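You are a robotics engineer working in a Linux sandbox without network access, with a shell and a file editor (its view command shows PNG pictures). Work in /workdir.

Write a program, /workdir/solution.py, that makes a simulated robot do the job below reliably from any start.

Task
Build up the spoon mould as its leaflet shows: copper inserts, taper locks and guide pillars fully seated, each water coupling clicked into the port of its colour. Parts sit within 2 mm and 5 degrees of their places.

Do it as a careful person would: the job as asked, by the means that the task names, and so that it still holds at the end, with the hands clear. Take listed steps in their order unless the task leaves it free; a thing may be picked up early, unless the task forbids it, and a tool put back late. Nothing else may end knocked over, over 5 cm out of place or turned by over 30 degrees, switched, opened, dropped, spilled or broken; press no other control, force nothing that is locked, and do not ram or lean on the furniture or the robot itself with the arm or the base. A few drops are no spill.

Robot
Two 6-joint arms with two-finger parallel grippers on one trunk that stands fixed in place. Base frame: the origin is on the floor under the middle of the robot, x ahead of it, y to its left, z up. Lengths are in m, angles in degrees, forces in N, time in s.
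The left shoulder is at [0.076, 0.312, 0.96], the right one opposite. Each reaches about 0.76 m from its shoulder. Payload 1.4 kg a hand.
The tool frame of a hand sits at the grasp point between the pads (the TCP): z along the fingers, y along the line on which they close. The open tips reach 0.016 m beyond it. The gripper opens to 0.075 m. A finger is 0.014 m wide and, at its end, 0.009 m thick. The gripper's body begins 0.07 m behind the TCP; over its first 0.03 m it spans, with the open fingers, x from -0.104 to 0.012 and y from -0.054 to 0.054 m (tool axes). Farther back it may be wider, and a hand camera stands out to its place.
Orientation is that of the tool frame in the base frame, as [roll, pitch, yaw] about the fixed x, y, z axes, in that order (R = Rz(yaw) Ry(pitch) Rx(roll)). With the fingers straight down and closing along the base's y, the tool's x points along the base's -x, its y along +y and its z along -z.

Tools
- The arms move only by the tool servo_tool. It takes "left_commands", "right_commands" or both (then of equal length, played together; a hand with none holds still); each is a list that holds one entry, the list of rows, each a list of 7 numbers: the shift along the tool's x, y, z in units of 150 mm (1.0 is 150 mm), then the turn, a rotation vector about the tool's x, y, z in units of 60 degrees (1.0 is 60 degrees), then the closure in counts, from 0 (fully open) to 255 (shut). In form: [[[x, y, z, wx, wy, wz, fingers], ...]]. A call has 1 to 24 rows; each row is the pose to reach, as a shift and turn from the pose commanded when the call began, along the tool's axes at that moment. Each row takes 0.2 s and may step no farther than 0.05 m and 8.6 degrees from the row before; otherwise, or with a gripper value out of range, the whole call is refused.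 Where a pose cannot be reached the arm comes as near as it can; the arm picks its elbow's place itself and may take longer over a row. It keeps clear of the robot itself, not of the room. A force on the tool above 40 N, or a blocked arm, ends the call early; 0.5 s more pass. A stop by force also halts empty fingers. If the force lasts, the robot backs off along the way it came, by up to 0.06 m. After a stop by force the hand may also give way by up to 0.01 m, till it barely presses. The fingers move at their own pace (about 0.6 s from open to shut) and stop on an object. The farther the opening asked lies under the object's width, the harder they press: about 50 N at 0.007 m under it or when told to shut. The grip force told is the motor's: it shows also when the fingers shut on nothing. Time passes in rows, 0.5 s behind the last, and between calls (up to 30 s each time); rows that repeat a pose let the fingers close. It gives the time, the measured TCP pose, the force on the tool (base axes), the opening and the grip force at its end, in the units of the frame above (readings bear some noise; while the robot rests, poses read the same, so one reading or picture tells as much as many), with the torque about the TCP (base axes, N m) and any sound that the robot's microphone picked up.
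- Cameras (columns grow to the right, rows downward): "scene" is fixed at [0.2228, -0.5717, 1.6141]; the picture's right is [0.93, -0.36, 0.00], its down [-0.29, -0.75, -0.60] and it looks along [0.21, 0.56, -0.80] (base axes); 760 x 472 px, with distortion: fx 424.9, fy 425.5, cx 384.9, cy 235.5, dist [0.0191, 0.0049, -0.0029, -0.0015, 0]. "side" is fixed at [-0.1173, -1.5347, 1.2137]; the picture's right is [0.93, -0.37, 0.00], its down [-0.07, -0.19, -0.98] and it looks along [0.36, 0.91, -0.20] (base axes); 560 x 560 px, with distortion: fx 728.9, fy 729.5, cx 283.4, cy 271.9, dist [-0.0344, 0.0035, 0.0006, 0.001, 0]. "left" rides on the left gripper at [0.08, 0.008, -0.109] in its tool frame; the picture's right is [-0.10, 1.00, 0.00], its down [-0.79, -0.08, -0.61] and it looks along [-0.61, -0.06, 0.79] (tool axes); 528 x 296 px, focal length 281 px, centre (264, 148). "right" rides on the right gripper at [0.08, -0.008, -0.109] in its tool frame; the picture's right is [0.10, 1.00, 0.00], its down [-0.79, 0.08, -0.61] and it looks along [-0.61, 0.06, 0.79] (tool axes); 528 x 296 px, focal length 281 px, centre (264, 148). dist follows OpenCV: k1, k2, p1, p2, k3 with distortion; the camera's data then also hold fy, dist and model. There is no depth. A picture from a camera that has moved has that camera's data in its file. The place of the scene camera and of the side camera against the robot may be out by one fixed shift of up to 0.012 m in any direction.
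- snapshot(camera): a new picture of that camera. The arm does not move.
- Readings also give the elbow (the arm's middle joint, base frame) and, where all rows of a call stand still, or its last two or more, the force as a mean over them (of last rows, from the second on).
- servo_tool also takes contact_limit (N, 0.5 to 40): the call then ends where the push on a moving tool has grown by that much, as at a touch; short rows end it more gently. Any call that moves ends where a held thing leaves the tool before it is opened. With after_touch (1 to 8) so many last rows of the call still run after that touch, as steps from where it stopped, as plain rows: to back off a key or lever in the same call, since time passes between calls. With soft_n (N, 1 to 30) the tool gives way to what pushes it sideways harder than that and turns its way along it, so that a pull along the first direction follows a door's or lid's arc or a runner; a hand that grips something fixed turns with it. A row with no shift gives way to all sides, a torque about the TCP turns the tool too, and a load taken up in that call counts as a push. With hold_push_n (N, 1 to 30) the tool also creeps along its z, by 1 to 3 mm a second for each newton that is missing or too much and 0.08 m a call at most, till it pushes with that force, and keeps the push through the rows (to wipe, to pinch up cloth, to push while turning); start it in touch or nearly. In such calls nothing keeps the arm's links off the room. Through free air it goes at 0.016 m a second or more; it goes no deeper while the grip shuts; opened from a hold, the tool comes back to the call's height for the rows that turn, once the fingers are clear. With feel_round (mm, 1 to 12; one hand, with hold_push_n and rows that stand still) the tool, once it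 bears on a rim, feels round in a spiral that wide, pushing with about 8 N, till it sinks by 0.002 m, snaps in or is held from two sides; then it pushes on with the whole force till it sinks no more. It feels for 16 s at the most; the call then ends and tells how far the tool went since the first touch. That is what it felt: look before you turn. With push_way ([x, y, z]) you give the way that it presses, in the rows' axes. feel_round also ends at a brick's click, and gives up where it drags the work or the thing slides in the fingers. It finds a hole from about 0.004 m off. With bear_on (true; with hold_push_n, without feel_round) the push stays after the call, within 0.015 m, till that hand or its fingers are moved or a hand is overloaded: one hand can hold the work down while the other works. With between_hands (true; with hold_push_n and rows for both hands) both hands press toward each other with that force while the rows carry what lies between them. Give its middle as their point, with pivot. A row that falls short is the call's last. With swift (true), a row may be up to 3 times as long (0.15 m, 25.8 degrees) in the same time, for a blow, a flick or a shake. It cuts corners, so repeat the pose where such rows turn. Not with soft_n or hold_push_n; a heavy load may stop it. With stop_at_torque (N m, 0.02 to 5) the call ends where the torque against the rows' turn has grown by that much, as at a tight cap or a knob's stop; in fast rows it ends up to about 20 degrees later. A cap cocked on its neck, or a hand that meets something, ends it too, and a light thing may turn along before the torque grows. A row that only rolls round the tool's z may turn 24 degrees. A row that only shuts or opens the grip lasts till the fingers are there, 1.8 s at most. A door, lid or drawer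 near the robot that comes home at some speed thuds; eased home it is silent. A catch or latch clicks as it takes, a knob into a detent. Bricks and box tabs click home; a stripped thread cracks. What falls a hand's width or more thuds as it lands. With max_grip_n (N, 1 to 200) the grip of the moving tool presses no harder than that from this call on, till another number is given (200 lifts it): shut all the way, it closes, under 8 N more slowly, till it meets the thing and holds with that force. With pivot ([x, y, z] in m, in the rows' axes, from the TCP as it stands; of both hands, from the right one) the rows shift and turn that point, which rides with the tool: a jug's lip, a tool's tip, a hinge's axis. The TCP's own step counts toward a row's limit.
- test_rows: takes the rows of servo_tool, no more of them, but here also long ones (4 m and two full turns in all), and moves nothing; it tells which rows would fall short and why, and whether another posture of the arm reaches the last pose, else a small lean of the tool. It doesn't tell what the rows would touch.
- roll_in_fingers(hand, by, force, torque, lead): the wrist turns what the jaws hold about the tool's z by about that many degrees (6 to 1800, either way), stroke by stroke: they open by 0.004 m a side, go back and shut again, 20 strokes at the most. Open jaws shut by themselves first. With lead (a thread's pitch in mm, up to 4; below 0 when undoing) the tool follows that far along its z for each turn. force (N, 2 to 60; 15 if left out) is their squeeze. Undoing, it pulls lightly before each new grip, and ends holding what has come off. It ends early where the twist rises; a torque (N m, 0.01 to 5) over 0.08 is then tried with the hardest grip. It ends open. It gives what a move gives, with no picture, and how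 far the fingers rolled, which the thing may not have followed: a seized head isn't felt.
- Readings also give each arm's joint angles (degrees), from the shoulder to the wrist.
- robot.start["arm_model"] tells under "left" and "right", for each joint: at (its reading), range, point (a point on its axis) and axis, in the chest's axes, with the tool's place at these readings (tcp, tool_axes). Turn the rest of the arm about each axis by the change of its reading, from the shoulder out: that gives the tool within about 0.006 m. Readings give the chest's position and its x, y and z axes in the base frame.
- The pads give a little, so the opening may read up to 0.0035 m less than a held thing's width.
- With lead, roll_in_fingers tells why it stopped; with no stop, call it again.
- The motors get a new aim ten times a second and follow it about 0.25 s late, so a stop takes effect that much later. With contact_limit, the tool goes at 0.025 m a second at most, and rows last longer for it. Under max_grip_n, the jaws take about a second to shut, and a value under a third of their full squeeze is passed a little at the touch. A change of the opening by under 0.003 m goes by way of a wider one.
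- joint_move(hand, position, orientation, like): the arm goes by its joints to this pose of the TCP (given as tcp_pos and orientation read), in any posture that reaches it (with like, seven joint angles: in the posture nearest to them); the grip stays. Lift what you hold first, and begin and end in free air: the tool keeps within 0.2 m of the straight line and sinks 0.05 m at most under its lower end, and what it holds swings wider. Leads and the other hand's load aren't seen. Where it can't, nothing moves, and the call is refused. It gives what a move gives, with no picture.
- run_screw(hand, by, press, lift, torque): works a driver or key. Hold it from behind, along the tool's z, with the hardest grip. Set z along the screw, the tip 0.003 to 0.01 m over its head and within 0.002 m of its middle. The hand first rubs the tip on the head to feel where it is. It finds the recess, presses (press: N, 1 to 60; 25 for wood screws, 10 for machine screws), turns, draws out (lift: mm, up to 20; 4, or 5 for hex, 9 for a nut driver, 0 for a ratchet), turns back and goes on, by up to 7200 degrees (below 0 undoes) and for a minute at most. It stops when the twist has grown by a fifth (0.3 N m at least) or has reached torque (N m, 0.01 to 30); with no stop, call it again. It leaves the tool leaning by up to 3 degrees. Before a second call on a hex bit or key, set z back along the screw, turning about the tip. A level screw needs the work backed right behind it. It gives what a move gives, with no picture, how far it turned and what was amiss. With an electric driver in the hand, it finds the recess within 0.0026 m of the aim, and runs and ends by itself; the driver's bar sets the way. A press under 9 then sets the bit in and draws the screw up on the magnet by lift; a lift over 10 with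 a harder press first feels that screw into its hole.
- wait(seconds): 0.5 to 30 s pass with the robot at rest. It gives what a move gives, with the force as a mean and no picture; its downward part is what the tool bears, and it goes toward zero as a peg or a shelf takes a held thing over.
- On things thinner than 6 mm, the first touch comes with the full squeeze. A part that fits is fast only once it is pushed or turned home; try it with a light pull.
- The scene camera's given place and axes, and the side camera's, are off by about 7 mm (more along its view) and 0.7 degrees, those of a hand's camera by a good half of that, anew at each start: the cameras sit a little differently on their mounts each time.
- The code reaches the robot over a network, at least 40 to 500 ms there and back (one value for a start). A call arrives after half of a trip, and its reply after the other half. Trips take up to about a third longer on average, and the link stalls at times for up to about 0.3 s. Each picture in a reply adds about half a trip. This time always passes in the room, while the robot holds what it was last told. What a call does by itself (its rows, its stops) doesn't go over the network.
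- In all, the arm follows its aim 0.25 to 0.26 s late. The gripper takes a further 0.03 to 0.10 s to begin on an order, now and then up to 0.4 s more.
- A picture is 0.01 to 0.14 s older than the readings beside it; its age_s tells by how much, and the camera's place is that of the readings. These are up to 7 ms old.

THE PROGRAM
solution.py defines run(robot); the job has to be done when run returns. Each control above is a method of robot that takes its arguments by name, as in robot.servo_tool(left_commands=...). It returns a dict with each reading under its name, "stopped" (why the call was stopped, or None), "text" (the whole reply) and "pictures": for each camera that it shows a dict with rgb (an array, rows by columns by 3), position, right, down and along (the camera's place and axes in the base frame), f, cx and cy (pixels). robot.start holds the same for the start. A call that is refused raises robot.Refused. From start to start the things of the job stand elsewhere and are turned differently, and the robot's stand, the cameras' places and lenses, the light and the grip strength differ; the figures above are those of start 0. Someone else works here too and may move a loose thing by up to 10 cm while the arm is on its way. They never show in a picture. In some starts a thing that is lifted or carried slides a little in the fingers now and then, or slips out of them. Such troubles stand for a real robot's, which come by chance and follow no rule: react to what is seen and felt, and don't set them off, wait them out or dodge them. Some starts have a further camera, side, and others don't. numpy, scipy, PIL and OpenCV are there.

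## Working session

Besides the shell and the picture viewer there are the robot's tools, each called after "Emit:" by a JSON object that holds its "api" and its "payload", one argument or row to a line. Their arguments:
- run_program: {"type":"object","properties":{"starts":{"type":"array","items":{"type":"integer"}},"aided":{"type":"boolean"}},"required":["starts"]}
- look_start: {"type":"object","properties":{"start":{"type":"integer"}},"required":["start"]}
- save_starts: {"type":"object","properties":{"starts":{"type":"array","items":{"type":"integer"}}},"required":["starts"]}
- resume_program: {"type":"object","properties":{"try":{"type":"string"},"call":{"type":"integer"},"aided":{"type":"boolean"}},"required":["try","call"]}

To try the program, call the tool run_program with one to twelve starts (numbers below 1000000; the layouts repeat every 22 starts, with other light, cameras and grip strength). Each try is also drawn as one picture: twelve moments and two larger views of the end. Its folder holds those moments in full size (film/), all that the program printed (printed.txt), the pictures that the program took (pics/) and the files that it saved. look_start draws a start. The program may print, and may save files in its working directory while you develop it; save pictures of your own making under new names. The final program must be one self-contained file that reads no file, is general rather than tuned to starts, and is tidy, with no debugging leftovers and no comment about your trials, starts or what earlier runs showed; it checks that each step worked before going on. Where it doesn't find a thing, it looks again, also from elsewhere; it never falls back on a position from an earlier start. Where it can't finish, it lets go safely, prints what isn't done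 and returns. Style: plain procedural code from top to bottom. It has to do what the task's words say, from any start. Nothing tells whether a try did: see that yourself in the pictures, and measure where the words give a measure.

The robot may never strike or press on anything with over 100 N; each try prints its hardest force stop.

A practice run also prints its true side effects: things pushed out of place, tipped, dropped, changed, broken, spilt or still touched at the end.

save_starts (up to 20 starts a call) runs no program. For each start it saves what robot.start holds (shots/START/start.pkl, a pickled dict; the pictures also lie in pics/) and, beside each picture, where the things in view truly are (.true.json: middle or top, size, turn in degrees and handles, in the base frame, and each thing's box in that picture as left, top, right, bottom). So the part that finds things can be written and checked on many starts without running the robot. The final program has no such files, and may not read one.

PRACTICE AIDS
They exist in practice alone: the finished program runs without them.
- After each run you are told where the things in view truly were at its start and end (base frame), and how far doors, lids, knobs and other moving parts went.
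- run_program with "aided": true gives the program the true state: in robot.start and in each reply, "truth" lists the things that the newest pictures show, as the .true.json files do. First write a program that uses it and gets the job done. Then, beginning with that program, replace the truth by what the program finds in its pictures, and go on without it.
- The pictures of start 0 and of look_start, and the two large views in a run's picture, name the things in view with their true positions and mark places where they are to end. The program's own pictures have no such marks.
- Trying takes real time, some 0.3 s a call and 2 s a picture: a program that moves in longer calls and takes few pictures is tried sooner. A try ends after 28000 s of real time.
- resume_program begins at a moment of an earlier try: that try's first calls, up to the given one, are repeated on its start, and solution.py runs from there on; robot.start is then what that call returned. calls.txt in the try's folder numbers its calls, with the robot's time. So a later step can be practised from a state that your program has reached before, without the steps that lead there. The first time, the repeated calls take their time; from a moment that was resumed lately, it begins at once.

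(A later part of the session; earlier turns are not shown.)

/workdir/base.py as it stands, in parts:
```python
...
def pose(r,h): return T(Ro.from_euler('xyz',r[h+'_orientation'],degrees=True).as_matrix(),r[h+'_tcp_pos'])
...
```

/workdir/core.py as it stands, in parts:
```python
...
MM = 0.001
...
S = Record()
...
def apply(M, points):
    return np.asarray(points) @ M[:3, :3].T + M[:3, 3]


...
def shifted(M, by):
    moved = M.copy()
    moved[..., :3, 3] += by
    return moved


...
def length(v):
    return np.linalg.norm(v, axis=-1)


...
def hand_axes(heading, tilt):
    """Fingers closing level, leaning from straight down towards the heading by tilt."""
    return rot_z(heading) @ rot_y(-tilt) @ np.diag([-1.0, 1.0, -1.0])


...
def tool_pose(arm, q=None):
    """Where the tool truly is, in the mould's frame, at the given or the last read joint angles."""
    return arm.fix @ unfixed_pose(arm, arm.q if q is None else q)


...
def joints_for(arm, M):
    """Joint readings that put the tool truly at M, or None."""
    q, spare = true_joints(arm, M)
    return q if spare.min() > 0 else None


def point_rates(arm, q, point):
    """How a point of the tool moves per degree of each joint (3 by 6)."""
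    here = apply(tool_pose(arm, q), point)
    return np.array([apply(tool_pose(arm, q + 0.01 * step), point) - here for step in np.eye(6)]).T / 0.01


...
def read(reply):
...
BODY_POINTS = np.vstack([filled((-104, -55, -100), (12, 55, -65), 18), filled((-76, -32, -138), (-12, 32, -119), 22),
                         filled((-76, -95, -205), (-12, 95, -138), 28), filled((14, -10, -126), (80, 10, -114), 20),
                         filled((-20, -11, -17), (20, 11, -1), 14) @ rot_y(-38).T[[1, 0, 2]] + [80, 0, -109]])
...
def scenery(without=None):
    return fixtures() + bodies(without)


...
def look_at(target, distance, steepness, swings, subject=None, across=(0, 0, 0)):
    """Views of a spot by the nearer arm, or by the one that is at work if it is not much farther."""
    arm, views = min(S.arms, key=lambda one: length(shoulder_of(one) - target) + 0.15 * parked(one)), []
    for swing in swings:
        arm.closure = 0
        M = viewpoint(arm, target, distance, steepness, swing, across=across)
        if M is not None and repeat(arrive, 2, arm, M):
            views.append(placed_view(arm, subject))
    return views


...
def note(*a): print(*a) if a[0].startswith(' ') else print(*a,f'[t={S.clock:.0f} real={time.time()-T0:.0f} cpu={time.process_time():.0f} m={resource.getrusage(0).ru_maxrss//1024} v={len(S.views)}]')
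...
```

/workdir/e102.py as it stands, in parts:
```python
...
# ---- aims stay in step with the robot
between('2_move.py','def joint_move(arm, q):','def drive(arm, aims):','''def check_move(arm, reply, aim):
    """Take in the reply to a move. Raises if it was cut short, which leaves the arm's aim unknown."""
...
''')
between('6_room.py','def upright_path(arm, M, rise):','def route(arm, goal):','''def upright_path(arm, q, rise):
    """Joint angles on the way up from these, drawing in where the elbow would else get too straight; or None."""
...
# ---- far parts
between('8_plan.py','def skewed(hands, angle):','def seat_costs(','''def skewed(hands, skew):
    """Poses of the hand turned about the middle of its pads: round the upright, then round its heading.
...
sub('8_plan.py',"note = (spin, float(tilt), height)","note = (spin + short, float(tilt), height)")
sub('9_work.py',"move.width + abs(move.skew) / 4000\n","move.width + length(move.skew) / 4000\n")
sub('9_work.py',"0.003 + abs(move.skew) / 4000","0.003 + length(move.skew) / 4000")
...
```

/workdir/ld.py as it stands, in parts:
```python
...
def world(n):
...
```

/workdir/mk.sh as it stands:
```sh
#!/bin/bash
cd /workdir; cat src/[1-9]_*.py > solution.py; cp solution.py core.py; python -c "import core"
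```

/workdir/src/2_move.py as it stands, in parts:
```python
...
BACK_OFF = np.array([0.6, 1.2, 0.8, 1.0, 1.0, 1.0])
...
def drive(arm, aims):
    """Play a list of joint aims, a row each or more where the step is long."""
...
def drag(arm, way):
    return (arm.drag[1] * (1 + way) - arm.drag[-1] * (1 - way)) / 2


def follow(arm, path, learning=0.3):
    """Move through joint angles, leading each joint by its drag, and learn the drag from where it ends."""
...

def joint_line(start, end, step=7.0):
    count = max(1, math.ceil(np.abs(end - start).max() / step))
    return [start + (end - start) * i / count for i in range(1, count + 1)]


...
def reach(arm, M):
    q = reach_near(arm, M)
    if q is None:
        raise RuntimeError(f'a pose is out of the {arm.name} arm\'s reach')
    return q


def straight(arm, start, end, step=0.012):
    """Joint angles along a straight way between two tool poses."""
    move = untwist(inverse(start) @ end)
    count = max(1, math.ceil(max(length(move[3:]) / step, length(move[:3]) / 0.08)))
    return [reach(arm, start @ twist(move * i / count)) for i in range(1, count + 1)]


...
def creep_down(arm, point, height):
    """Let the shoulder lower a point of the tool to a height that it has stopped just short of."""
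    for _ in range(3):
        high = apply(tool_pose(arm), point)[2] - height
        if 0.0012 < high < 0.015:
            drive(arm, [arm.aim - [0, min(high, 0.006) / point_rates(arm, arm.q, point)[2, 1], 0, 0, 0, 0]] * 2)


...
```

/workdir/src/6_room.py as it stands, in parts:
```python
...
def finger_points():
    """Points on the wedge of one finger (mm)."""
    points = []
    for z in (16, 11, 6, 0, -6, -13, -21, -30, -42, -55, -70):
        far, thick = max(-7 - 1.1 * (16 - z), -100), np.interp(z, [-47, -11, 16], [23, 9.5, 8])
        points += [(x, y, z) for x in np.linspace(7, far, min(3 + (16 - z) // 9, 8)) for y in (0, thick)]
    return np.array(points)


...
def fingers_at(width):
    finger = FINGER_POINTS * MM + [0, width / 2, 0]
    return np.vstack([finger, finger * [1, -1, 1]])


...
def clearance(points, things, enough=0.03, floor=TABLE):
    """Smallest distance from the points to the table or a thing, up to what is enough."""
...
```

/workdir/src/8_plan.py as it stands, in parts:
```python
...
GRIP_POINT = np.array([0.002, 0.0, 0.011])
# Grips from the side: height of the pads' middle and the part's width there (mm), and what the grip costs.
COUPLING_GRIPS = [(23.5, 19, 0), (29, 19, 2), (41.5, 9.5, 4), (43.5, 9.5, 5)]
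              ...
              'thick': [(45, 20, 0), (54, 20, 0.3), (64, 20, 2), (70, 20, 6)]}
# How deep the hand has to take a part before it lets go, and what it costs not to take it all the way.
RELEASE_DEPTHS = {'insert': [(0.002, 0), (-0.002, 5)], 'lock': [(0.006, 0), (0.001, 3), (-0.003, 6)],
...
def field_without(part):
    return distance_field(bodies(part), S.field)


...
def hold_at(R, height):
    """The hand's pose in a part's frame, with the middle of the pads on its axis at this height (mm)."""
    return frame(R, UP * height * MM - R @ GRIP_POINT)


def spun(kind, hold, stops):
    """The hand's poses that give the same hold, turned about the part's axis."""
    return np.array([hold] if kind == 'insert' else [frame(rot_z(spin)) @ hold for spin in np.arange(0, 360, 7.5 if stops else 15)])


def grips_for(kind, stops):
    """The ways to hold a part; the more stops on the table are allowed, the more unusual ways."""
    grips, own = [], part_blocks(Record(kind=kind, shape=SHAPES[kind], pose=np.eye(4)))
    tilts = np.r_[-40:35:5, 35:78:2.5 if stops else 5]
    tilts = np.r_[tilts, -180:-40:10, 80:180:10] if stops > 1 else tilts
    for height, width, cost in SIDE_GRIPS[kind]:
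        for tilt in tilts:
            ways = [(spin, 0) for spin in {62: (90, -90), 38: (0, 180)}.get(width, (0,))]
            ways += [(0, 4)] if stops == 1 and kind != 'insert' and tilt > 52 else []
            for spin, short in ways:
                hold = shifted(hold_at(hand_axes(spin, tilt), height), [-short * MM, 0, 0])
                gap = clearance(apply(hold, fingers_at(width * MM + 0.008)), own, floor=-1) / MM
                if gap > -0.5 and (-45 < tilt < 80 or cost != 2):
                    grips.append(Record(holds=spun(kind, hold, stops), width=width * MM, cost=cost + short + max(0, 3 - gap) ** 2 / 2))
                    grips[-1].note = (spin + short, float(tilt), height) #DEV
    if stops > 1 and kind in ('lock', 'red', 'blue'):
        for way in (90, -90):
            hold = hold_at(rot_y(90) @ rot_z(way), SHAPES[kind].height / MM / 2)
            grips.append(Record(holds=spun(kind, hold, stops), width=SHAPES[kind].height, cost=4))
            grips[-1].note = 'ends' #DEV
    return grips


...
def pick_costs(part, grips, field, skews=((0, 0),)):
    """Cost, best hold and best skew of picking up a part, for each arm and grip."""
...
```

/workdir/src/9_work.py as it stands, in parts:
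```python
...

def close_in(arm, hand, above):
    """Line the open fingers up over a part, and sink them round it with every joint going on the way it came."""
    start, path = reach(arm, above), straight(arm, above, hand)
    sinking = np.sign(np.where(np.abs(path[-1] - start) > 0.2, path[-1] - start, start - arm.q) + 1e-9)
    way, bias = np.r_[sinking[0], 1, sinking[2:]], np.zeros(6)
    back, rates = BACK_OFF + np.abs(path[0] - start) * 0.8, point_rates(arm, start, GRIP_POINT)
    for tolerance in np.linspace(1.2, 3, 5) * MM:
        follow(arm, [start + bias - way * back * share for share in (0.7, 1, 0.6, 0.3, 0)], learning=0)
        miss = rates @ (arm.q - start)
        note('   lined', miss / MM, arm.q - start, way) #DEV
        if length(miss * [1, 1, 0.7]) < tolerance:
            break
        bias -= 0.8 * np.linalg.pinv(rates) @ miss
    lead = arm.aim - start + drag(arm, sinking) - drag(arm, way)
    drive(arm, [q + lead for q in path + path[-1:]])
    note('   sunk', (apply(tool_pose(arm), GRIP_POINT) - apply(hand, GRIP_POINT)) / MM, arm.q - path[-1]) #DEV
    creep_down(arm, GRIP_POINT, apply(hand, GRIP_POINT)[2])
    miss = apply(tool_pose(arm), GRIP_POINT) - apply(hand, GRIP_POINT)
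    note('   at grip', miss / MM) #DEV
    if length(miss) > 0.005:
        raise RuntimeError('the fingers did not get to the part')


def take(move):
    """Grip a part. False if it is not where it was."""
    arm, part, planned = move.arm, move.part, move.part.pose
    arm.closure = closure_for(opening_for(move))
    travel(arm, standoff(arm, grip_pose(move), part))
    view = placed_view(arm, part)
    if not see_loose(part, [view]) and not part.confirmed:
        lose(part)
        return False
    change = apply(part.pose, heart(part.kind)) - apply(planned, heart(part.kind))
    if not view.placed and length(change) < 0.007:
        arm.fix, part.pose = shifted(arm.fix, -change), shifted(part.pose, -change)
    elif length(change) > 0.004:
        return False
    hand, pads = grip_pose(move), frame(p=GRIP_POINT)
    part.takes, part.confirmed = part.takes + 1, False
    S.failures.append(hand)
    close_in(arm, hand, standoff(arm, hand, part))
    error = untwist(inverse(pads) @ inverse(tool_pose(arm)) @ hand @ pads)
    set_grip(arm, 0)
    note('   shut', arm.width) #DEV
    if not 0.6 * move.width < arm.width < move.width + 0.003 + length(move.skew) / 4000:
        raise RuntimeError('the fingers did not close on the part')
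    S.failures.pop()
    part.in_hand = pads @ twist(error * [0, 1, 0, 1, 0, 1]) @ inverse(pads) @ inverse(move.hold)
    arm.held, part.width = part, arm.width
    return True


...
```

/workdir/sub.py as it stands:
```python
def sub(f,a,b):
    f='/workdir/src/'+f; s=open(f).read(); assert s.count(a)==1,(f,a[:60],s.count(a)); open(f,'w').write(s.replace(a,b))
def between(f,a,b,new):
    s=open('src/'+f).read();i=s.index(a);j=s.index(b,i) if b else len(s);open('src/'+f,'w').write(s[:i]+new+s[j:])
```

```bash
cd /workdir; cp -r src bak/src_run033; grep -h "at grip" runs/03[03]_start*/log.txt | python -c "
import sys,numpy as np
M=np.array([[float(x) for x in l.split('[')[1].split(']')[0].split()] for l in sys.stdin]);n=np.linalg.norm(M,axis=1)
print(len(n),np.percentile(n,[25,50,75,90,97]),M.mean(0),M.std(0))"
cat > e103.py <<'EOF'
from sub import *
between('9_work.py','def close_in(arm, hand, above):','def take(move):','''def line_up(arm, start, way, back):
    """Bring the pads to where these joint angles put them, each joint backing off and coming in along its way."""
    bias, rates = np.zeros(6), point_rates(arm, start, GRIP_POINT)
    for tolerance in np.linspace(1.2, 3, 5) * MM:
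        follow(arm, [start + bias - way * back * share for share in (0.7, 1, 0.6, 0.3, 0)], learning=0)
        miss = rates @ (arm.q - start)
        note('   lined', miss / MM, arm.q - start, way) #DEV
        if length(miss * [1, 1, 0.7]) < tolerance:
            break
        bias -= 0.8 * np.linalg.pinv(rates) @ miss


def close_in(arm, hand, above):
    """Line the open fingers up over a part, and sink them round it with every joint going on the way it came.

    Where they come to rest off their mark, they go up again and allow for that.
    """
    start, path, mark = reach(arm, above), straight(arm, above, hand), apply(hand, GRIP_POINT)
    sinking = np.sign(np.where(np.abs(path[-1] - start) > 0.2, path[-1] - start, start - arm.q) + 1e-9)
    way, allowance = np.r_[sinking[0], 1, sinking[2:]], np.zeros(6)
    for tolerance in np.array([2.2, 2.6, 3.2, 4.5]) * MM:
        line_up(arm, start, way, BACK_OFF + np.abs(path[0] - start) * 0.8)
        lead, expected = arm.aim - start + drag(arm, sinking) - drag(arm, way), path[-1] + arm.q - start
        drive(arm, [q + lead + allowance * (i + 1) / len(path) for i, q in enumerate(path)] + [path[-1] + lead + allowance])
        note('   sunk', (apply(tool_pose(arm), GRIP_POINT) - mark) / MM, arm.q - path[-1]) #DEV
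        allowance += 0.7 * (expected - arm.q)
        blocked = apply(tool_pose(arm), GRIP_POINT)[2] - mark[2] > 0.008
        creep_down(arm, GRIP_POINT, mark[2])
        rest(arm)
        miss = apply(tool_pose(arm), GRIP_POINT) - mark
        note('   at grip', miss / MM) #DEV
        if length(miss) < tolerance:
            return
        if blocked and miss[2] > 0.003:
            break
        follow(arm, path[-2::-1] + [start], learning=0)
    raise RuntimeError('the fingers did not get to the part')


''')
sub('2_move.py','def joint_line(','''def rest(arm):
    """Take the lead off the joints, which else creep on whenever the fingers shake them."""
    follow(arm, [arm.q])


def joint_line(''')
between('8_plan.py','# Grips from the side:','# How deep the hand has','''# Grips from the side: the height of the pads' middle, how far that lies beyond the part's axis, the width to allow for (mm)
# and what the grip costs.
COUPLING_GRIPS = [(23.5, 0, 19, 0), (29, 0, 19, 2), (29, -3, 19, 6), (43, 0, 9.5, 4.5), (43, -3, 9.5, 9)]
PILLAR_GRIPS = [(45, 0, 0), (54, 0, 0.3), (64, 0, 2), (70, 0, 6), (64, -4, 6), (70, -4, 10)]
SIDE_GRIPS = {'insert': [(height, 0, width, 0) for width in (62, 38) for height in (13, 24.3)], 'red': COUPLING_GRIPS, 'blue': COUPLING_GRIPS,
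              'lock': [(18.5, 0, 26, 0), (23, 1, 26, 2), (18.5, -3, 26, 5), (33, 2.5, 23, 6), (33, 0, 23, 9), (34, -2.5, 23, 15)],
              'pillar': [(height, beyond, 16, cost) for height, beyond, cost in PILLAR_GRIPS],
              'thick': [(height, beyond, 20, cost) for height, beyond, cost in PILLAR_GRIPS]}
''')
between('8_plan.py','    for height, width, cost in SIDE_GRIPS[kind]:',"    if stops > 1 and kind in ('lock', 'red', 'blue'):",'''    for height, beyond, width, cost in SIDE_GRIPS[kind]:
        for tilt in tilts if beyond >= 0 else tilts[(tilts > 48) & (stops == 1)]:
            for spin in {62: (90, -90), 38: (0, 180)}.get(width, (0,)):
                hold = shifted(hold_at(hand_axes(spin, tilt), height), [beyond * MM, 0, 0])
                gap = clearance(apply(hold, fingers_at(width * MM + 0.008)), own, floor=-1) / MM
                if gap > -0.5 and (-45 < tilt < 80 or cost != 2):
                    grips.append(Record(holds=spun(kind, hold, stops), width=width * MM, cost=cost + max(0, 3 - gap) ** 2 / 2))
                    grips[-1].note = (spin, float(tilt), height, beyond) #DEV
''')
sub('6_room.py','''        points += [(x, y, z) for x in np.linspace(7, far, min(3 + (16 - z) // 9, 8)) for y in (0, thick)]
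''','''        points += [(x, y, z) for x in np.linspace(7, far, min(3 + (16 - z) // 9, 8)) for y in (0, thick)]
    points += [(7, np.interp(z, [-47, -11], [23, 9.5]) * share, z) for z in (-17, -26, -36, -48) for share in (0.2, 0.7)]
''')
EOF
python e103.py; ./mk.sh; python chk.py; cat t40.py; grep -n "mark" src/9_work.py | head
```

```text
159 [0.99246847 1.43527001 2.0481259  2.59570061 3.89525604] [-0.24591195  0.02641509 -0.65534591] [1.26345549 0.92535581 2.04597005]
unused local eye finger_outline
unused local k true_parts
unused local None run
unused {'restore', 'true_parts', 'sys'}
from ld import *
def show(m,k):
    hand=grip_pose(m);T=scenery(m.part);fc=clearance(apply(hand,fingers_at(min(.075,m.width+.01))),T,floor=-1);bc=clearance(apply(hand,BODY_POINTS*MM),T)
    out.append(f'{k}{m.part.kind[0]}{m.arm.name[0].upper()}{m.cost:.0f}'+('>' if m.place is None else '')+(f'{(m.part.pose[:2,3]*1000).round().astype(int)}'+str(m.note).replace(' ','')+f'f{fc*1000:.0f}b{bc*1000:.0f}' if m.cost>8 or fc<.004 else ''))
    m.part.pose=m.goal;m.part.fallen=lean(m.goal)>20
for n in eval(sys.argv[1]):
    world(n);t=time.process_time();out=[]
    for p in loose_parts():
        if shut_in(p): show(best_move(p,None,field_without(p),stops_for(p)),'EARLY:')
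    out.append(f'({time.process_time()-t:.0f}s)')
    for place in S.places:
        for k in range(5):
            m=choose_move(place)
            if m is None:
                p=next(p for p in S.parts if p.kind==place.kind and not p.seated)
                out.append(f'{place.kind}:NONE{(p.pose[:2,3]*1000).round().astype(int)}');p.pose=seat_pose(place);p.seated=True;place.part=p;break
            show(m,'')
            if m.place: m.part.pose=seat_pose(place);m.part.seated=True;place.part=m.part;break
    print(n,f'{time.process_time()-t:.0f}s',*out,flush=True)
12:    note('   held', *[x for f in (steady, slid) for x in (round(f.share, 2), f.count, untwist(inverse(axes) @ f.pose @ inverse(pose) @ axes) * np.repeat([57.3, 1000], 3))]); mark(views, part, steady.pose) #DEV
27:    note('   loose', round(steady.share, 2), round(moved.share, 2), found.count, round(colour, 2), (found.pose - part.pose)[:3, 3] / MM, [bool(v.placed) for v in views]); mark(views, part, found.pose) #DEV
42:    note('   in place', round(found.share, 2), found.count, 'rise', round(rise / MM, 1), 'lean', round(lean(found.pose), 1), (found.pose - seat)[:2, 3] / MM, [bool(v.placed) for v in views]); mark(views, part, found.pose) #DEV
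86:    Where they come to rest off their mark, they go up again and allow for that.
88:    start, path, mark = reach(arm, above), straight(arm, above, hand), apply(hand, GRIP_POINT)
95:        note('   sunk', (apply(tool_pose(arm), GRIP_POINT) - mark) / MM, arm.q - path[-1]) #DEV
97:        blocked = apply(tool_pose(arm), GRIP_POINT)[2] - mark[2] > 0.008
98:        creep_down(arm, GRIP_POINT, mark[2])
100:        miss = apply(tool_pose(arm), GRIP_POINT) - mark
```

```bash
cd /workdir; cat > e104.py <<'EOF'
from sub import *
import re
s=open('src/9_work.py').read();a=s.index('def close_in');b=s.index('def take(move)')
t=s[a:b].replace('path, mark =','path, target =').replace('- mark)','- target)').replace('mark[2]','target[2]').replace('- mark\n','- target\n')
open('src/9_work.py','w').write(s[:a]+t+s[b:])
sub('8_plan.py','[beyond * MM, 0, 0])','[beyond * MM * np.clip(tilt / 45, -1, 1), 0, 0])')
EOF
python e104.py; ./mk.sh; (python t40.py "range(0,11)" > v/p1.txt &  python t40.py "range(11,22)" > v/p2.txt; wait); cat v/p1.txt v/p2.txt
```

```text
0 17s (6s) iL1 iL3 iR3 iL1 lL1 lL1 rL3 bL2 pL0 pR1 pL0 tR0
1 16s (5s) iL1 iR0 iR0 iR0 lR1 lL1 rL2 bL2 pR1 pR0 pR1 tR0
2 19s (6s) iL1 iL1 iL0 iR1 lL1 lL1 rL2 bL2 pL1 pR0 pL1 tR0
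3 19s (6s) iL2 iR2 iL1 iR1 lL3 lL1 rL2 bL4 pL0 pR1 pL5 tR1
4 16s (5s) iL2 iL2 iR1 iR1 lL1 lL1 rL5 bL2 pL1 pR1 pL0 tR0
5 19s (6s) iL0 iL1 iL1 iL8[115 -10](0,(90,35.0,24.3,0),[0,0],6.5,1.6)f1b17 lL1 lL1 rL2 bL2 pL1 pR0 pR2 tR0
6 17s (5s) iL2 iR2 iL1 iR0 lL3 lL2 rL3 bL2 pL1 pR1 pR1 tR0
7 19s (7s) iL1 iR1 iL0 iR0 lL1 lL1 rL2 bL6[ 28 178](0,(0,-35.0,23.5,0),[0,0],1.4,4.5)f4b30 pL0 pR3 pL5 tR1
8 20s (5s) iL2 iL2 iL0 iR5> iR1 lL2 lL1 rL2 bL2 pL1 pR1 pR4 tR1
9 20s (6s) iL1 iR0 iL1 iR1 lR1 lL1 rL2 bL2 pL1 pR0 pR0 tR0
10 22s EARLY:bL19>[114  -3](1,(0,47.5,43,0),[0,0],6.2,12.5)f9b16 (8s) iL1 iL2 iL1 iR5> iR1 lL1 lL1 rL2 bL3 pL1 pR1 pR1 tR1
11 35s (6s) iL1 iR1 iL0 iR0 lL1 lL1 rL2 bL24>[ 10 177](1,'ends',[-12,0],12.3,11.5)f3b21 bL4 pL0 pR0 pR1 tR0
12 18s (6s) iL0 iR1 iL0 iR0 lL1 lL1 rL2 bL2 pL0 pR0 pL1 tR0
13 32s (7s) iL1 iR1 iL1 iL0 lL1 lL10[116 -13](0,(0,40.0,33,2.5),[0,0],9.5,0.5)f6b13 rL2 bL13>[103 161](1,(0,120.0,23.5,0),[0,0],1.8,11.5)f18b22 bL4 pL0 pR0 pR1 tR0
14 47s (7s) iL6> iL2 iR4[-112 -160](0,(90,50.0,24.3,0),[0,0],1.8,2.0)f3b26 iL6 iL2 lL11[-187   -6](0,(0,57.5,33,2.5),[0,0],6.4,4.7)f30b19 lL6[ 67 193](0,(0,50.0,23,1),[0,0],5.2,0.8)f2b29 rL3 bL2 pL1 pR1 pR1 tR17[ 180 -292](0,(0,75.0,70,0),[0,0],15.9,1.4)f13b5
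15 38s (8s) iR0 iR0 iR1 iL2 lL2 lock:NONE[148 272] rR3 bL6 pR0 pR0 pR0 tR0
16 25s (7s) iL0 iL1 iL0 iR4> iL0 lL1 lL1 rL5 bL3 pL1 pR1 pR10[ 138 -336](0,(0,42.5,70,0),[0,0],9.1,0.7)f2b19 tR0
17 18s (5s) iL0 iR0 iL0 iR1 lR1 lL1 rL2 bL3 pR1 pR0 pR1 tR0
18 30s (6s) iL1 iL2 iL0 iL0 lL1 lL21[215 252](0,(0,62.5,34,-2.5),[0,0],20.2,1.1)f16b6 rL2 bL2 pL5 pR1 pL5 tR0
19 16s (5s) iL0 iL1 iL0 iR0 lL1 lL1 rL2 bL2 pL0 pR0 pL1 tL1
20 17s (5s) iL0 iL1 iL0 iL0 lL1 lL1 rL2 bL2 pL0 pR1 pR4 tR0
21 30s (7s) iL2 iR2 iL1 iR1 lL3 lL1 rL2 bL3 pR4> pL1 pR1 pR1 tR0
```

```bash
cd /workdir; cat > e105.py <<'EOF'
from sub import *
sub('8_plan.py','(33, 2.5, 23, 6), (33, 0, 23, 9), (34, -2.5, 23, 15)]','(33, 2.5, 23, 6), (34, 0.5, 23, 10), (34, -2.5, 23, 26)]')
EOF
python e105.py; ./mk.sh; cat > t74.py <<'EOF'
from ld import *
for n in (18,):
    world(n);p=max((p for p in S.parts if p.kind=='lock'),key=lambda p:p.pose[0,3]);f=field_without(p)
    g=grips_for('lock',1);c,sp,sk=pick_costs(p,g,f)
    for i in np.argsort(c.min(0))[:10]:
        a=c[:,i].argmin();h=p.pose@g[i].holds[sp[a,i]];print(g[i].note,round(c[a,i],1),joints_for(S.arms[a],h),clearance(apply(h,BODY_POINTS*MM),scenery(p)))
EOF
python t74.py
```

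```text
(0, 62.5, 34, -2.5) 31.2 [ -3.88  79.78  40.2   -6.32  72.07 -11.06] 0.005809180683732776
(0, 65.0, 34, 0.5) 33.4 [ -3.94  79.06  43.84 -11.83  71.63 -10.29] -0.001020054616458023
(0, 65.0, 33, 2.5) 34.1 [ -2.15  77.8   46.96 -14.63  80.    -6.11] -0.0020580986938360593
(0, 62.5, 33, 2.5) 35.8 [-2.06 79.82 40.6  -7.78 80.26 -6.49] -0.002244216311124432
(0, 62.5, 34, 0.5) 37.9 [-2.1  78.48 43.14 -8.97 80.23 -6.51] -0.0019485974888652294
(0, 60.0, 18.5, -3) 39.6 [-2.06 82.08 37.34 -4.25 80.47 -6.9 ] -0.0028088729676645705
(0, 65.0, 34, -2.5) 49.2 [ -4.04  77.73  46.61 -13.25  71.54 -10.34] -0.001020054616458023
(0, 60.0, 34, -2.5) 52.6 [-2.06 79.89 38.17 -2.9  80.46 -6.9 ] -0.0013653332055368964
(0, 0.0, 18.5, 0) inf None -0.016036990555989505
(0, 5.0, 18.5, 0) inf None -0.023020118091782116
```

```bash
cd /workdir; cat > e106.py <<'EOF'
from sub import *
between('8_plan.py','    tilts = np.r_[-40:35:5, 35:78:2.5 if stops else 5]','    for height, beyond, width, cost in SIDE_GRIPS','''    tilts = [np.r_[-40:78:5], np.r_[-40:35:5, 35:57:2.5, 57.5:70:1.25, 70:78:2.5], np.r_[-180:-40:10, -40:80:5, 80:180:10]][min(stops, 2)]
''')
EOF
python e106.py; ./mk.sh; python t74.py | head -4; python t40.py "[11,13,14,18]"
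```

```text
(0, 63.75, 34, 0.5) 21.5 [ -3.86  80.2   40.4   -8.23  71.89 -10.65] 0.0023871590200170364
(0, 63.75, 33, 2.5) 22.7 [ -3.79  82.1   36.71  -6.47  71.95 -10.62] 0.0013871590200170356
(0, 62.5, 34, -2.5) 31.2 [ -3.88  79.78  40.2   -6.32  72.07 -11.06] 0.005809180683732776
(0, 61.25, 23, 1) 32.2 [-2.03 82.68 36.05 -4.84 80.38 -6.68] -0.001755618322286677
11 26s (5s) iL1 iR1 iL0 iR0 lL1 lL1 rL2 bL24>[ 10 177](1,'ends',[-12,0],12.3,11.5)f3b21 bL4 pL0 pR0 pR1 tR0
13 24s (7s) iL1 iR1 iL1 iL0 lL1 lL10[116 -13](0,(0,40.0,33,2.5),[0,0],9.5,0.5)f6b13 rL2 bL13>[103 161](1,(0,120.0,23.5,0),[0,0],1.8,11.5)f18b22 bL4 pL0 pR0 pR1 tR0
14 37s (6s) iL6> iL2 iR4[-112 -160](0,(90,50.0,24.3,0),[0,0],1.8,2.0)f3b26 iL6 iL2 lL11[-187   -6](0,(0,57.5,33,2.5),[0,0],6.4,4.7)f30b19 lL6[ 67 193](0,(0,50.0,23,1),[0,0],5.2,0.8)f2b29 rL3 bL2 pL1 pR1 pR1 tR17[ 180 -292](0,(0,75.0,70,0),[0,0],15.9,1.4)f13b5
18 26s (5s) iL1 iL2 iL0 iL0 lL1 lL23[215 252](0,(0,63.75,34,0.5),[0,0],21.5,1.1)f15b2 rL2 bL2 pL5 pR1 pL5 tR0
```

Emit:
{"api": "run_program", "payload": {
  "starts": [188,193,195,196,197,216]
}}

```text
start 188: the program ran to its end; ended at 787 s after 425 calls; force stops 0; side effects: none; picture: runs/036_start188/film.png
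truly, at the start (base frame, m): cavity insert middle [0.38, 0.238, 0.752], turned -58.0 degrees; cavity insert middle [0.373, 0.042, 0.752], turned 171.0 degrees; cavity insert middle [0.385, -0.092, 0.752], turned 147.0 degrees; cavity insert middle [0.491, -0.297, 0.752], turned -134.0 degrees; guide pillar middle [0.607, -0.115, 0.778], turned 41.0 degrees; guide pillar middle [0.391, -0.218, 0.778], turned 114.0 degrees; guide pillar middle [0.633, 0.004, 0.778], turned 168.0 degrees; thick guide pillar middle [0.336, -0.234, 0.778], turned -46.0 degrees; taper lock middle [0.368, 0.153, 0.757], turned -101.0 degrees; taper lock middle [0.423, 0.315, 0.757], turned 118.0 degrees; blue water coupling middle [0.639, 0.32, 0.763], turned -89.0 degrees; red water coupling middle [0.502, 0.237, 0.763], turned -32.0 degrees; blue hose plug middle [0.346, -0.388, 0.747], turned 180.0 degrees; yellow hose plug middle [0.386, -0.388, 0.747], turned 180.0 degrees; blue hose plug middle [0.426, -0.388, 0.747], turned 180.0 degrees; yellow hose plug middle [0.466, -0.388, 0.747], turned 180.0 degrees
truly, at the end (base frame, m): cavity insert middle [0.556, 0.097, 0.779], turned 90.0 degrees; cavity insert middle [0.494, 0.097, 0.779], turned 90.0 degrees; cavity insert middle [0.556, 0.003, 0.779], turned -90.0 degrees; cavity insert middle [0.494, 0.003, 0.779], turned -90.0 degrees; guide pillar middle [0.591, -0.052, 0.792], turned 43.0 degrees; guide pillar middle [0.591, 0.152, 0.792], turned 113.0 degrees; guide pillar middle [0.459, 0.152, 0.792], turned 107.0 degrees; thick guide pillar middle [0.459, -0.052, 0.792], turned -106.0 degrees; taper lock middle [0.453, 0.05, 0.786], turned -101.0 degrees; taper lock middle [0.597, 0.05, 0.786], turned 13.0 degrees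; blue water coupling middle [0.501, 0.198, 0.783], turned 151.0 degrees; red water coupling middle [0.549, 0.198, 0.783], turned -32.0 degrees; blue hose plug middle [0.346, -0.388, 0.747], turned 180.0 degrees; yellow hose plug middle [0.386, -0.388, 0.747], turned 180.0 degrees; blue hose plug middle [0.426, -0.388, 0.747], turned 180.0 degrees; yellow hose plug middle [0.466, -0.388, 0.747], turned 180.0 degrees
The mould is built up.
END [t=787 real=988 cpu=158 m=486 v=78]

start 193: the program ran to its end; ended at 848 s after 491 calls; force stops 0; side effects: none; picture: runs/036_start193/film.png
truly, at the start (base frame, m): cavity insert middle [0.355, 0.051, 0.752], turned -75.0 degrees; cavity insert middle [0.381, 0.183, 0.752], turned 47.0 degrees; cavity insert middle [0.407, -0.315, 0.752], turned -31.0 degrees; cavity insert middle [0.37, -0.136, 0.752], turned 58.0 degrees; guide pillar middle [0.519, -0.31, 0.778], turned 17.0 degrees; guide pillar middle [0.698, -0.256, 0.778], turned 119.0 degrees; guide pillar middle [0.638, -0.078, 0.778], turned -7.0 degrees; thick guide pillar middle [0.53, -0.18, 0.778], turned 38.0 degrees; taper lock middle [0.368, -0.021, 0.757], turned -125.0 degrees; taper lock middle [0.366, 0.257, 0.757], turned -128.0 degrees; blue water coupling middle [0.563, 0.179, 0.763], turned 141.0 degrees; red water coupling middle [0.644, 0.213, 0.763], turned 87.0 degrees; blue hose plug middle [0.346, -0.438, 0.747], turned 180.0 degrees; yellow hose plug middle [0.386, -0.438, 0.747], turned 180.0 degrees; blue hose plug middle [0.426, -0.438, 0.747], turned 180.0 degrees; yellow hose plug middle [0.466, -0.438, 0.747], turned 180.0 degrees
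truly, at the end (base frame, m): cavity insert middle [0.556, -0.047, 0.779], turned -90.0 degrees; cavity insert middle [0.556, 0.047, 0.779], turned 90.0 degrees; cavity insert middle [0.494, -0.047, 0.779], turned -90.0 degrees; cavity insert middle [0.494, 0.047, 0.779], turned 90.0 degrees; guide pillar middle [0.591, 0.102, 0.792], turned 76.0 degrees; guide pillar middle [0.459, 0.102, 0.792], turned -150.0 degrees; guide pillar middle [0.591, -0.102, 0.792], turned -53.0 degrees; thick guide pillar middle [0.459, -0.102, 0.792], turned 23.0 degrees; taper lock middle [0.597, 0.0, 0.786], turned -64.0 degrees; taper lock middle [0.453, 0.0, 0.786], turned 131.0 degrees; blue water coupling middle [0.501, 0.148, 0.783], turned -47.0 degrees; red water coupling middle [0.549, 0.148, 0.784], turned -6.0 degrees; blue hose plug middle [0.346, -0.438, 0.747], turned 180.0 degrees; yellow hose plug middle [0.386, -0.438, 0.747], turned 180.0 degrees; blue hose plug middle [0.426, -0.438, 0.747], turned 180.0 degrees; yellow hose plug middle [0.466, -0.438, 0.747], turned 180.0 degrees
Trying again: the left arm was stopped: stopped in row 8 (left hand): the held thing left the tool; the commanded pose is now the measured one
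The mould is built up.
END [t=848 real=1080 cpu=142 m=483 v=80]

start 195: the program ran to its end; ended at 1143 s after 562 calls; force stops 0; side effects: none; picture: runs/036_start195/film.png
truly, at the start (base frame, m): cavity insert middle [0.362, 0.141, 0.752], turned -88.0 degrees; cavity insert middle [0.418, 0.288, 0.752], turned 0.0 degrees; cavity insert middle [0.387, -0.265, 0.752], turned 121.0 degrees; cavity insert middle [0.337, -0.101, 0.752], turned 89.0 degrees; guide pillar middle [0.604, -0.242, 0.778], turned 95.0 degrees; guide pillar middle [0.398, -0.141, 0.778], turned -83.0 degrees; guide pillar middle [0.637, 0.024, 0.778], turned 47.0 degrees; thick guide pillar middle [0.629, 0.156, 0.778], turned 98.0 degrees; taper lock middle [0.319, 0.043, 0.757], turned -97.0 degrees; taper lock middle [0.491, 0.263, 0.757], turned 114.0 degrees; blue water coupling middle [0.606, 0.335, 0.763], turned 71.0 degrees; red water coupling middle [0.385, 0.207, 0.763], turned -140.0 degrees; blue hose plug middle [0.346, -0.388, 0.747], turned 180.0 degrees; yellow hose plug middle [0.386, -0.388, 0.747], turned 180.0 degrees; blue hose plug middle [0.426, -0.388, 0.747], turned 180.0 degrees; yellow hose plug middle [0.466, -0.388, 0.747], turned 180.0 degrees
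truly, at the end (base frame, m): cavity insert middle [0.556, 0.097, 0.779], turned 90.0 degrees; cavity insert middle [0.556, 0.003, 0.779], turned -90.0 degrees; cavity insert middle [0.494, 0.003, 0.779], turned -90.0 degrees; cavity insert middle [0.494, 0.097, 0.779], turned 90.0 degrees; guide pillar middle [0.591, -0.052, 0.792], turned 121.0 degrees; guide pillar middle [0.459, 0.152, 0.792], turned 107.0 degrees; guide pillar middle [0.591, 0.152, 0.792], turned 47.0 degrees; thick guide pillar middle [0.459, -0.052, 0.792], turned 113.0 degrees; taper lock middle [0.597, 0.05, 0.786], turned -4.0 degrees; taper lock middle [0.453, 0.05, 0.786], turned 84.0 degrees; blue water coupling middle [0.501, 0.198, 0.783], turned -65.0 degrees; red water coupling middle [0.549, 0.198, 0.783], turned 71.0 degrees; blue hose plug middle [0.346, -0.388, 0.747], turned 180.0 degrees; yellow hose plug middle [0.386, -0.388, 0.747], turned 180.0 degrees; blue hose plug middle [0.426, -0.388, 0.747], turned 180.0 degrees; yellow hose plug middle [0.466, -0.388, 0.747], turned 180.0 degrees
Trying again: the left arm was stopped: stopped in row 9 (left hand): the held thing left the tool; the commanded pose is now the measured one
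Trying again: the fingers did not get to the part
The mould is built up.
END [t=1143 real=1279 cpu=193 m=486 v=84]

start 196: the program ran to its end; ended at 845 s after 451 calls; force stops 0; side effects: none; picture: runs/036_start196/film.png
truly, at the start (base frame, m): cavity insert middle [0.377, 0.267, 0.752], turned -104.0 degrees; cavity insert middle [0.37, 0.046, 0.752], turned 114.0 degrees; cavity insert middle [0.325, -0.179, 0.752], turned 67.0 degrees; cavity insert middle [0.367, -0.053, 0.752], turned -23.0 degrees; guide pillar middle [0.465, -0.093, 0.778], turned -103.0 degrees; guide pillar middle [0.715, -0.066, 0.778], turned 50.0 degrees; guide pillar middle [0.631, -0.074, 0.778], turned 84.0 degrees; thick guide pillar middle [0.444, -0.235, 0.778], turned -154.0 degrees; taper lock middle [0.357, 0.362, 0.757], turned -142.0 degrees; taper lock middle [0.47, 0.369, 0.757], turned 25.0 degrees; blue water coupling middle [0.315, 0.218, 0.763], turned -107.0 degrees; red water coupling middle [0.476, 0.286, 0.763], turned -49.0 degrees; blue hose plug middle [0.346, -0.338, 0.747], turned 180.0 degrees; yellow hose plug middle [0.386, -0.338, 0.747], turned 180.0 degrees; blue hose plug middle [0.426, -0.338, 0.747], turned 180.0 degrees; yellow hose plug middle [0.466, -0.338, 0.747], turned 180.0 degrees
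truly, at the end (base frame, m): cavity insert middle [0.556, 0.147, 0.779], turned 90.0 degrees; cavity insert middle [0.494, 0.147, 0.779], turned 90.0 degrees; cavity insert middle [0.494, 0.053, 0.779], turned -90.0 degrees; cavity insert middle [0.556, 0.053, 0.779], turned -90.0 degrees; guide pillar middle [0.591, 0.202, 0.792], turned -57.0 degrees; guide pillar middle [0.459, 0.202, 0.792], turned 66.0 degrees; guide pillar middle [0.591, -0.002, 0.792], turned 84.0 degrees; thick guide pillar middle [0.459, -0.002, 0.792], turned -179.0 degrees; taper lock middle [0.597, 0.1, 0.786], turned -81.0 degrees; taper lock middle [0.453, 0.1, 0.786], turned -20.0 degrees; blue water coupling middle [0.501, 0.248, 0.783], turned -60.0 degrees; red water coupling middle [0.549, 0.248, 0.783], turned -49.0 degrees; blue hose plug middle [0.346, -0.338, 0.747], turned 180.0 degrees; yellow hose plug middle [0.386, -0.338, 0.747], turned 180.0 degrees; blue hose plug middle [0.426, -0.338, 0.747], turned 180.0 degrees; yellow hose plug middle [0.466, -0.338, 0.747], turned 180.0 degrees
The mould is built up.
END [t=845 real=1069 cpu=180 m=485 v=81]

start 197: the program ran to its end; ended at 1149 s after 475 calls; force stops 0; side effects: none; picture: runs/036_start197/film.png
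truly, at the start (base frame, m): cavity insert middle [0.423, 0.156, 0.752], turned -136.0 degrees; cavity insert middle [0.377, 0.041, 0.752], turned -146.0 degrees; cavity insert middle [0.418, -0.046, 0.752], turned -70.0 degrees; cavity insert middle [0.441, -0.196, 0.752], turned 53.0 degrees; guide pillar middle [0.687, -0.164, 0.778], turned 163.0 degrees; guide pillar middle [0.691, -0.227, 0.778], turned 27.0 degrees; guide pillar middle [0.552, -0.262, 0.778], turned -149.0 degrees; thick guide pillar middle [0.439, -0.308, 0.778], turned 96.0 degrees; taper lock middle [0.446, 0.041, 0.757], turned 165.0 degrees; taper lock middle [0.405, 0.231, 0.757], turned -156.0 degrees; blue water coupling middle [0.595, 0.271, 0.763], turned -138.0 degrees; red water coupling middle [0.518, 0.201, 0.763], turned -71.0 degrees; blue hose plug middle [0.396, -0.438, 0.747], turned 180.0 degrees; yellow hose plug middle [0.436, -0.438, 0.747], turned 180.0 degrees; blue hose plug middle [0.476, -0.438, 0.747], turned 180.0 degrees; yellow hose plug middle [0.516, -0.438, 0.747], turned 180.0 degrees
truly, at the end (base frame, m): cavity insert middle [0.544, 0.047, 0.779], turned 90.0 degrees; cavity insert middle [0.549, -0.051, 0.791], turned -77.0 degrees; cavity insert middle [0.606, -0.047, 0.779], turned -90.0 degrees; cavity insert middle [0.606, 0.047, 0.779], turned 90.0 degrees; guide pillar middle [0.72, -0.178, 0.75], turned -2.0 degrees; guide pillar middle [0.641, -0.102, 0.792], turned 12.0 degrees; guide pillar middle [0.641, 0.102, 0.792], turned -111.0 degrees; thick guide pillar middle [0.509, -0.102, 0.792], turned 96.0 degrees; taper lock middle [0.503, 0.0, 0.786], turned -105.0 degrees; taper lock middle [0.647, 0.0, 0.786], turned -96.0 degrees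; blue water coupling middle [0.551, 0.148, 0.783], turned -153.0 degrees; red water coupling middle [0.599, 0.148, 0.784], turned -161.0 degrees; blue hose plug middle [0.396, -0.438, 0.747], turned 180.0 degrees; yellow hose plug middle [0.436, -0.438, 0.747], turned 180.0 degrees; blue hose plug middle [0.476, -0.438, 0.747], turned 180.0 degrees; yellow hose plug middle [0.516, -0.438, 0.747], turned 180.0 degrees
Trying again: the right arm was stopped: stopped in row 5 (right hand): the held thing left the tool; the commanded pose is now the measured one
Trying again: the part has left the right hand
Trying again: the right arm was stopped: stopped in row 10 (right hand): the held thing left the tool; the commanded pose is now the measured one
Not done: insert, pillar
END [t=1149 real=1466 cpu=410 m=487 v=88]

start 216: the program ran to its end; ended at 1161 s after 522 calls; force stops 0; side effects: none; picture: runs/036_start216/film.png
truly, at the start (base frame, m): cavity insert middle [0.484, 0.281, 0.752], turned -8.0 degrees; cavity insert middle [0.42, -0.006, 0.752], turned -53.0 degrees; cavity insert middle [0.409, -0.155, 0.752], turned -154.0 degrees; cavity insert middle [0.42, -0.085, 0.752], turned 6.0 degrees; guide pillar middle [0.526, -0.296, 0.778], turned -5.0 degrees; guide pillar middle [0.622, -0.138, 0.778], turned 171.0 degrees; guide pillar middle [0.691, 0.007, 0.778], turned -87.0 degrees; thick guide pillar middle [0.489, -0.216, 0.778], turned -76.0 degrees; taper lock middle [0.79, 0.302, 0.757], turned -151.0 degrees; taper lock middle [0.497, 0.344, 0.757], turned 39.0 degrees; blue water coupling middle [0.408, 0.285, 0.763], turned -110.0 degrees; red water coupling middle [0.476, 0.181, 0.763], turned 33.0 degrees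; blue hose plug middle [0.396, -0.388, 0.747], turned 180.0 degrees; yellow hose plug middle [0.436, -0.388, 0.747], turned 180.0 degrees; blue hose plug middle [0.476, -0.388, 0.747], turned 180.0 degrees; yellow hose plug middle [0.516, -0.388, 0.747], turned 180.0 degrees
truly, at the end (base frame, m): cavity insert middle [0.544, 0.097, 0.779], turned 90.0 degrees; cavity insert middle [0.544, 0.003, 0.779], turned -89.0 degrees; cavity insert middle [0.606, 0.003, 0.779], turned -90.0 degrees; cavity insert middle [0.606, 0.097, 0.779], turned 90.0 degrees; guide pillar middle [0.641, -0.052, 0.792], turned -36.0 degrees; guide pillar middle [0.509, 0.152, 0.792], turned -114.0 degrees; guide pillar middle [0.641, 0.152, 0.792], turned -118.0 degrees; thick guide pillar middle [0.509, -0.052, 0.792], turned -151.0 degrees; taper lock middle [0.503, 0.05, 0.786], turned 177.0 degrees; taper lock middle [0.647, 0.05, 0.786], turned 11.0 degrees; blue water coupling middle [0.551, 0.198, 0.783], turned 25.0 degrees; red water coupling middle [0.599, 0.198, 0.783], turned 17.0 degrees; blue hose plug middle [0.396, -0.388, 0.747], turned 180.0 degrees; yellow hose plug middle [0.436, -0.388, 0.747], turned 180.0 degrees; blue hose plug middle [0.476, -0.388, 0.747], turned 180.0 degrees; yellow hose plug middle [0.516, -0.388, 0.747], turned 180.0 degrees
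Trying again: the fingers did not get to the part
The mould is built up.
END [t=1160 real=1252 cpu=172 m=482 v=76]
```

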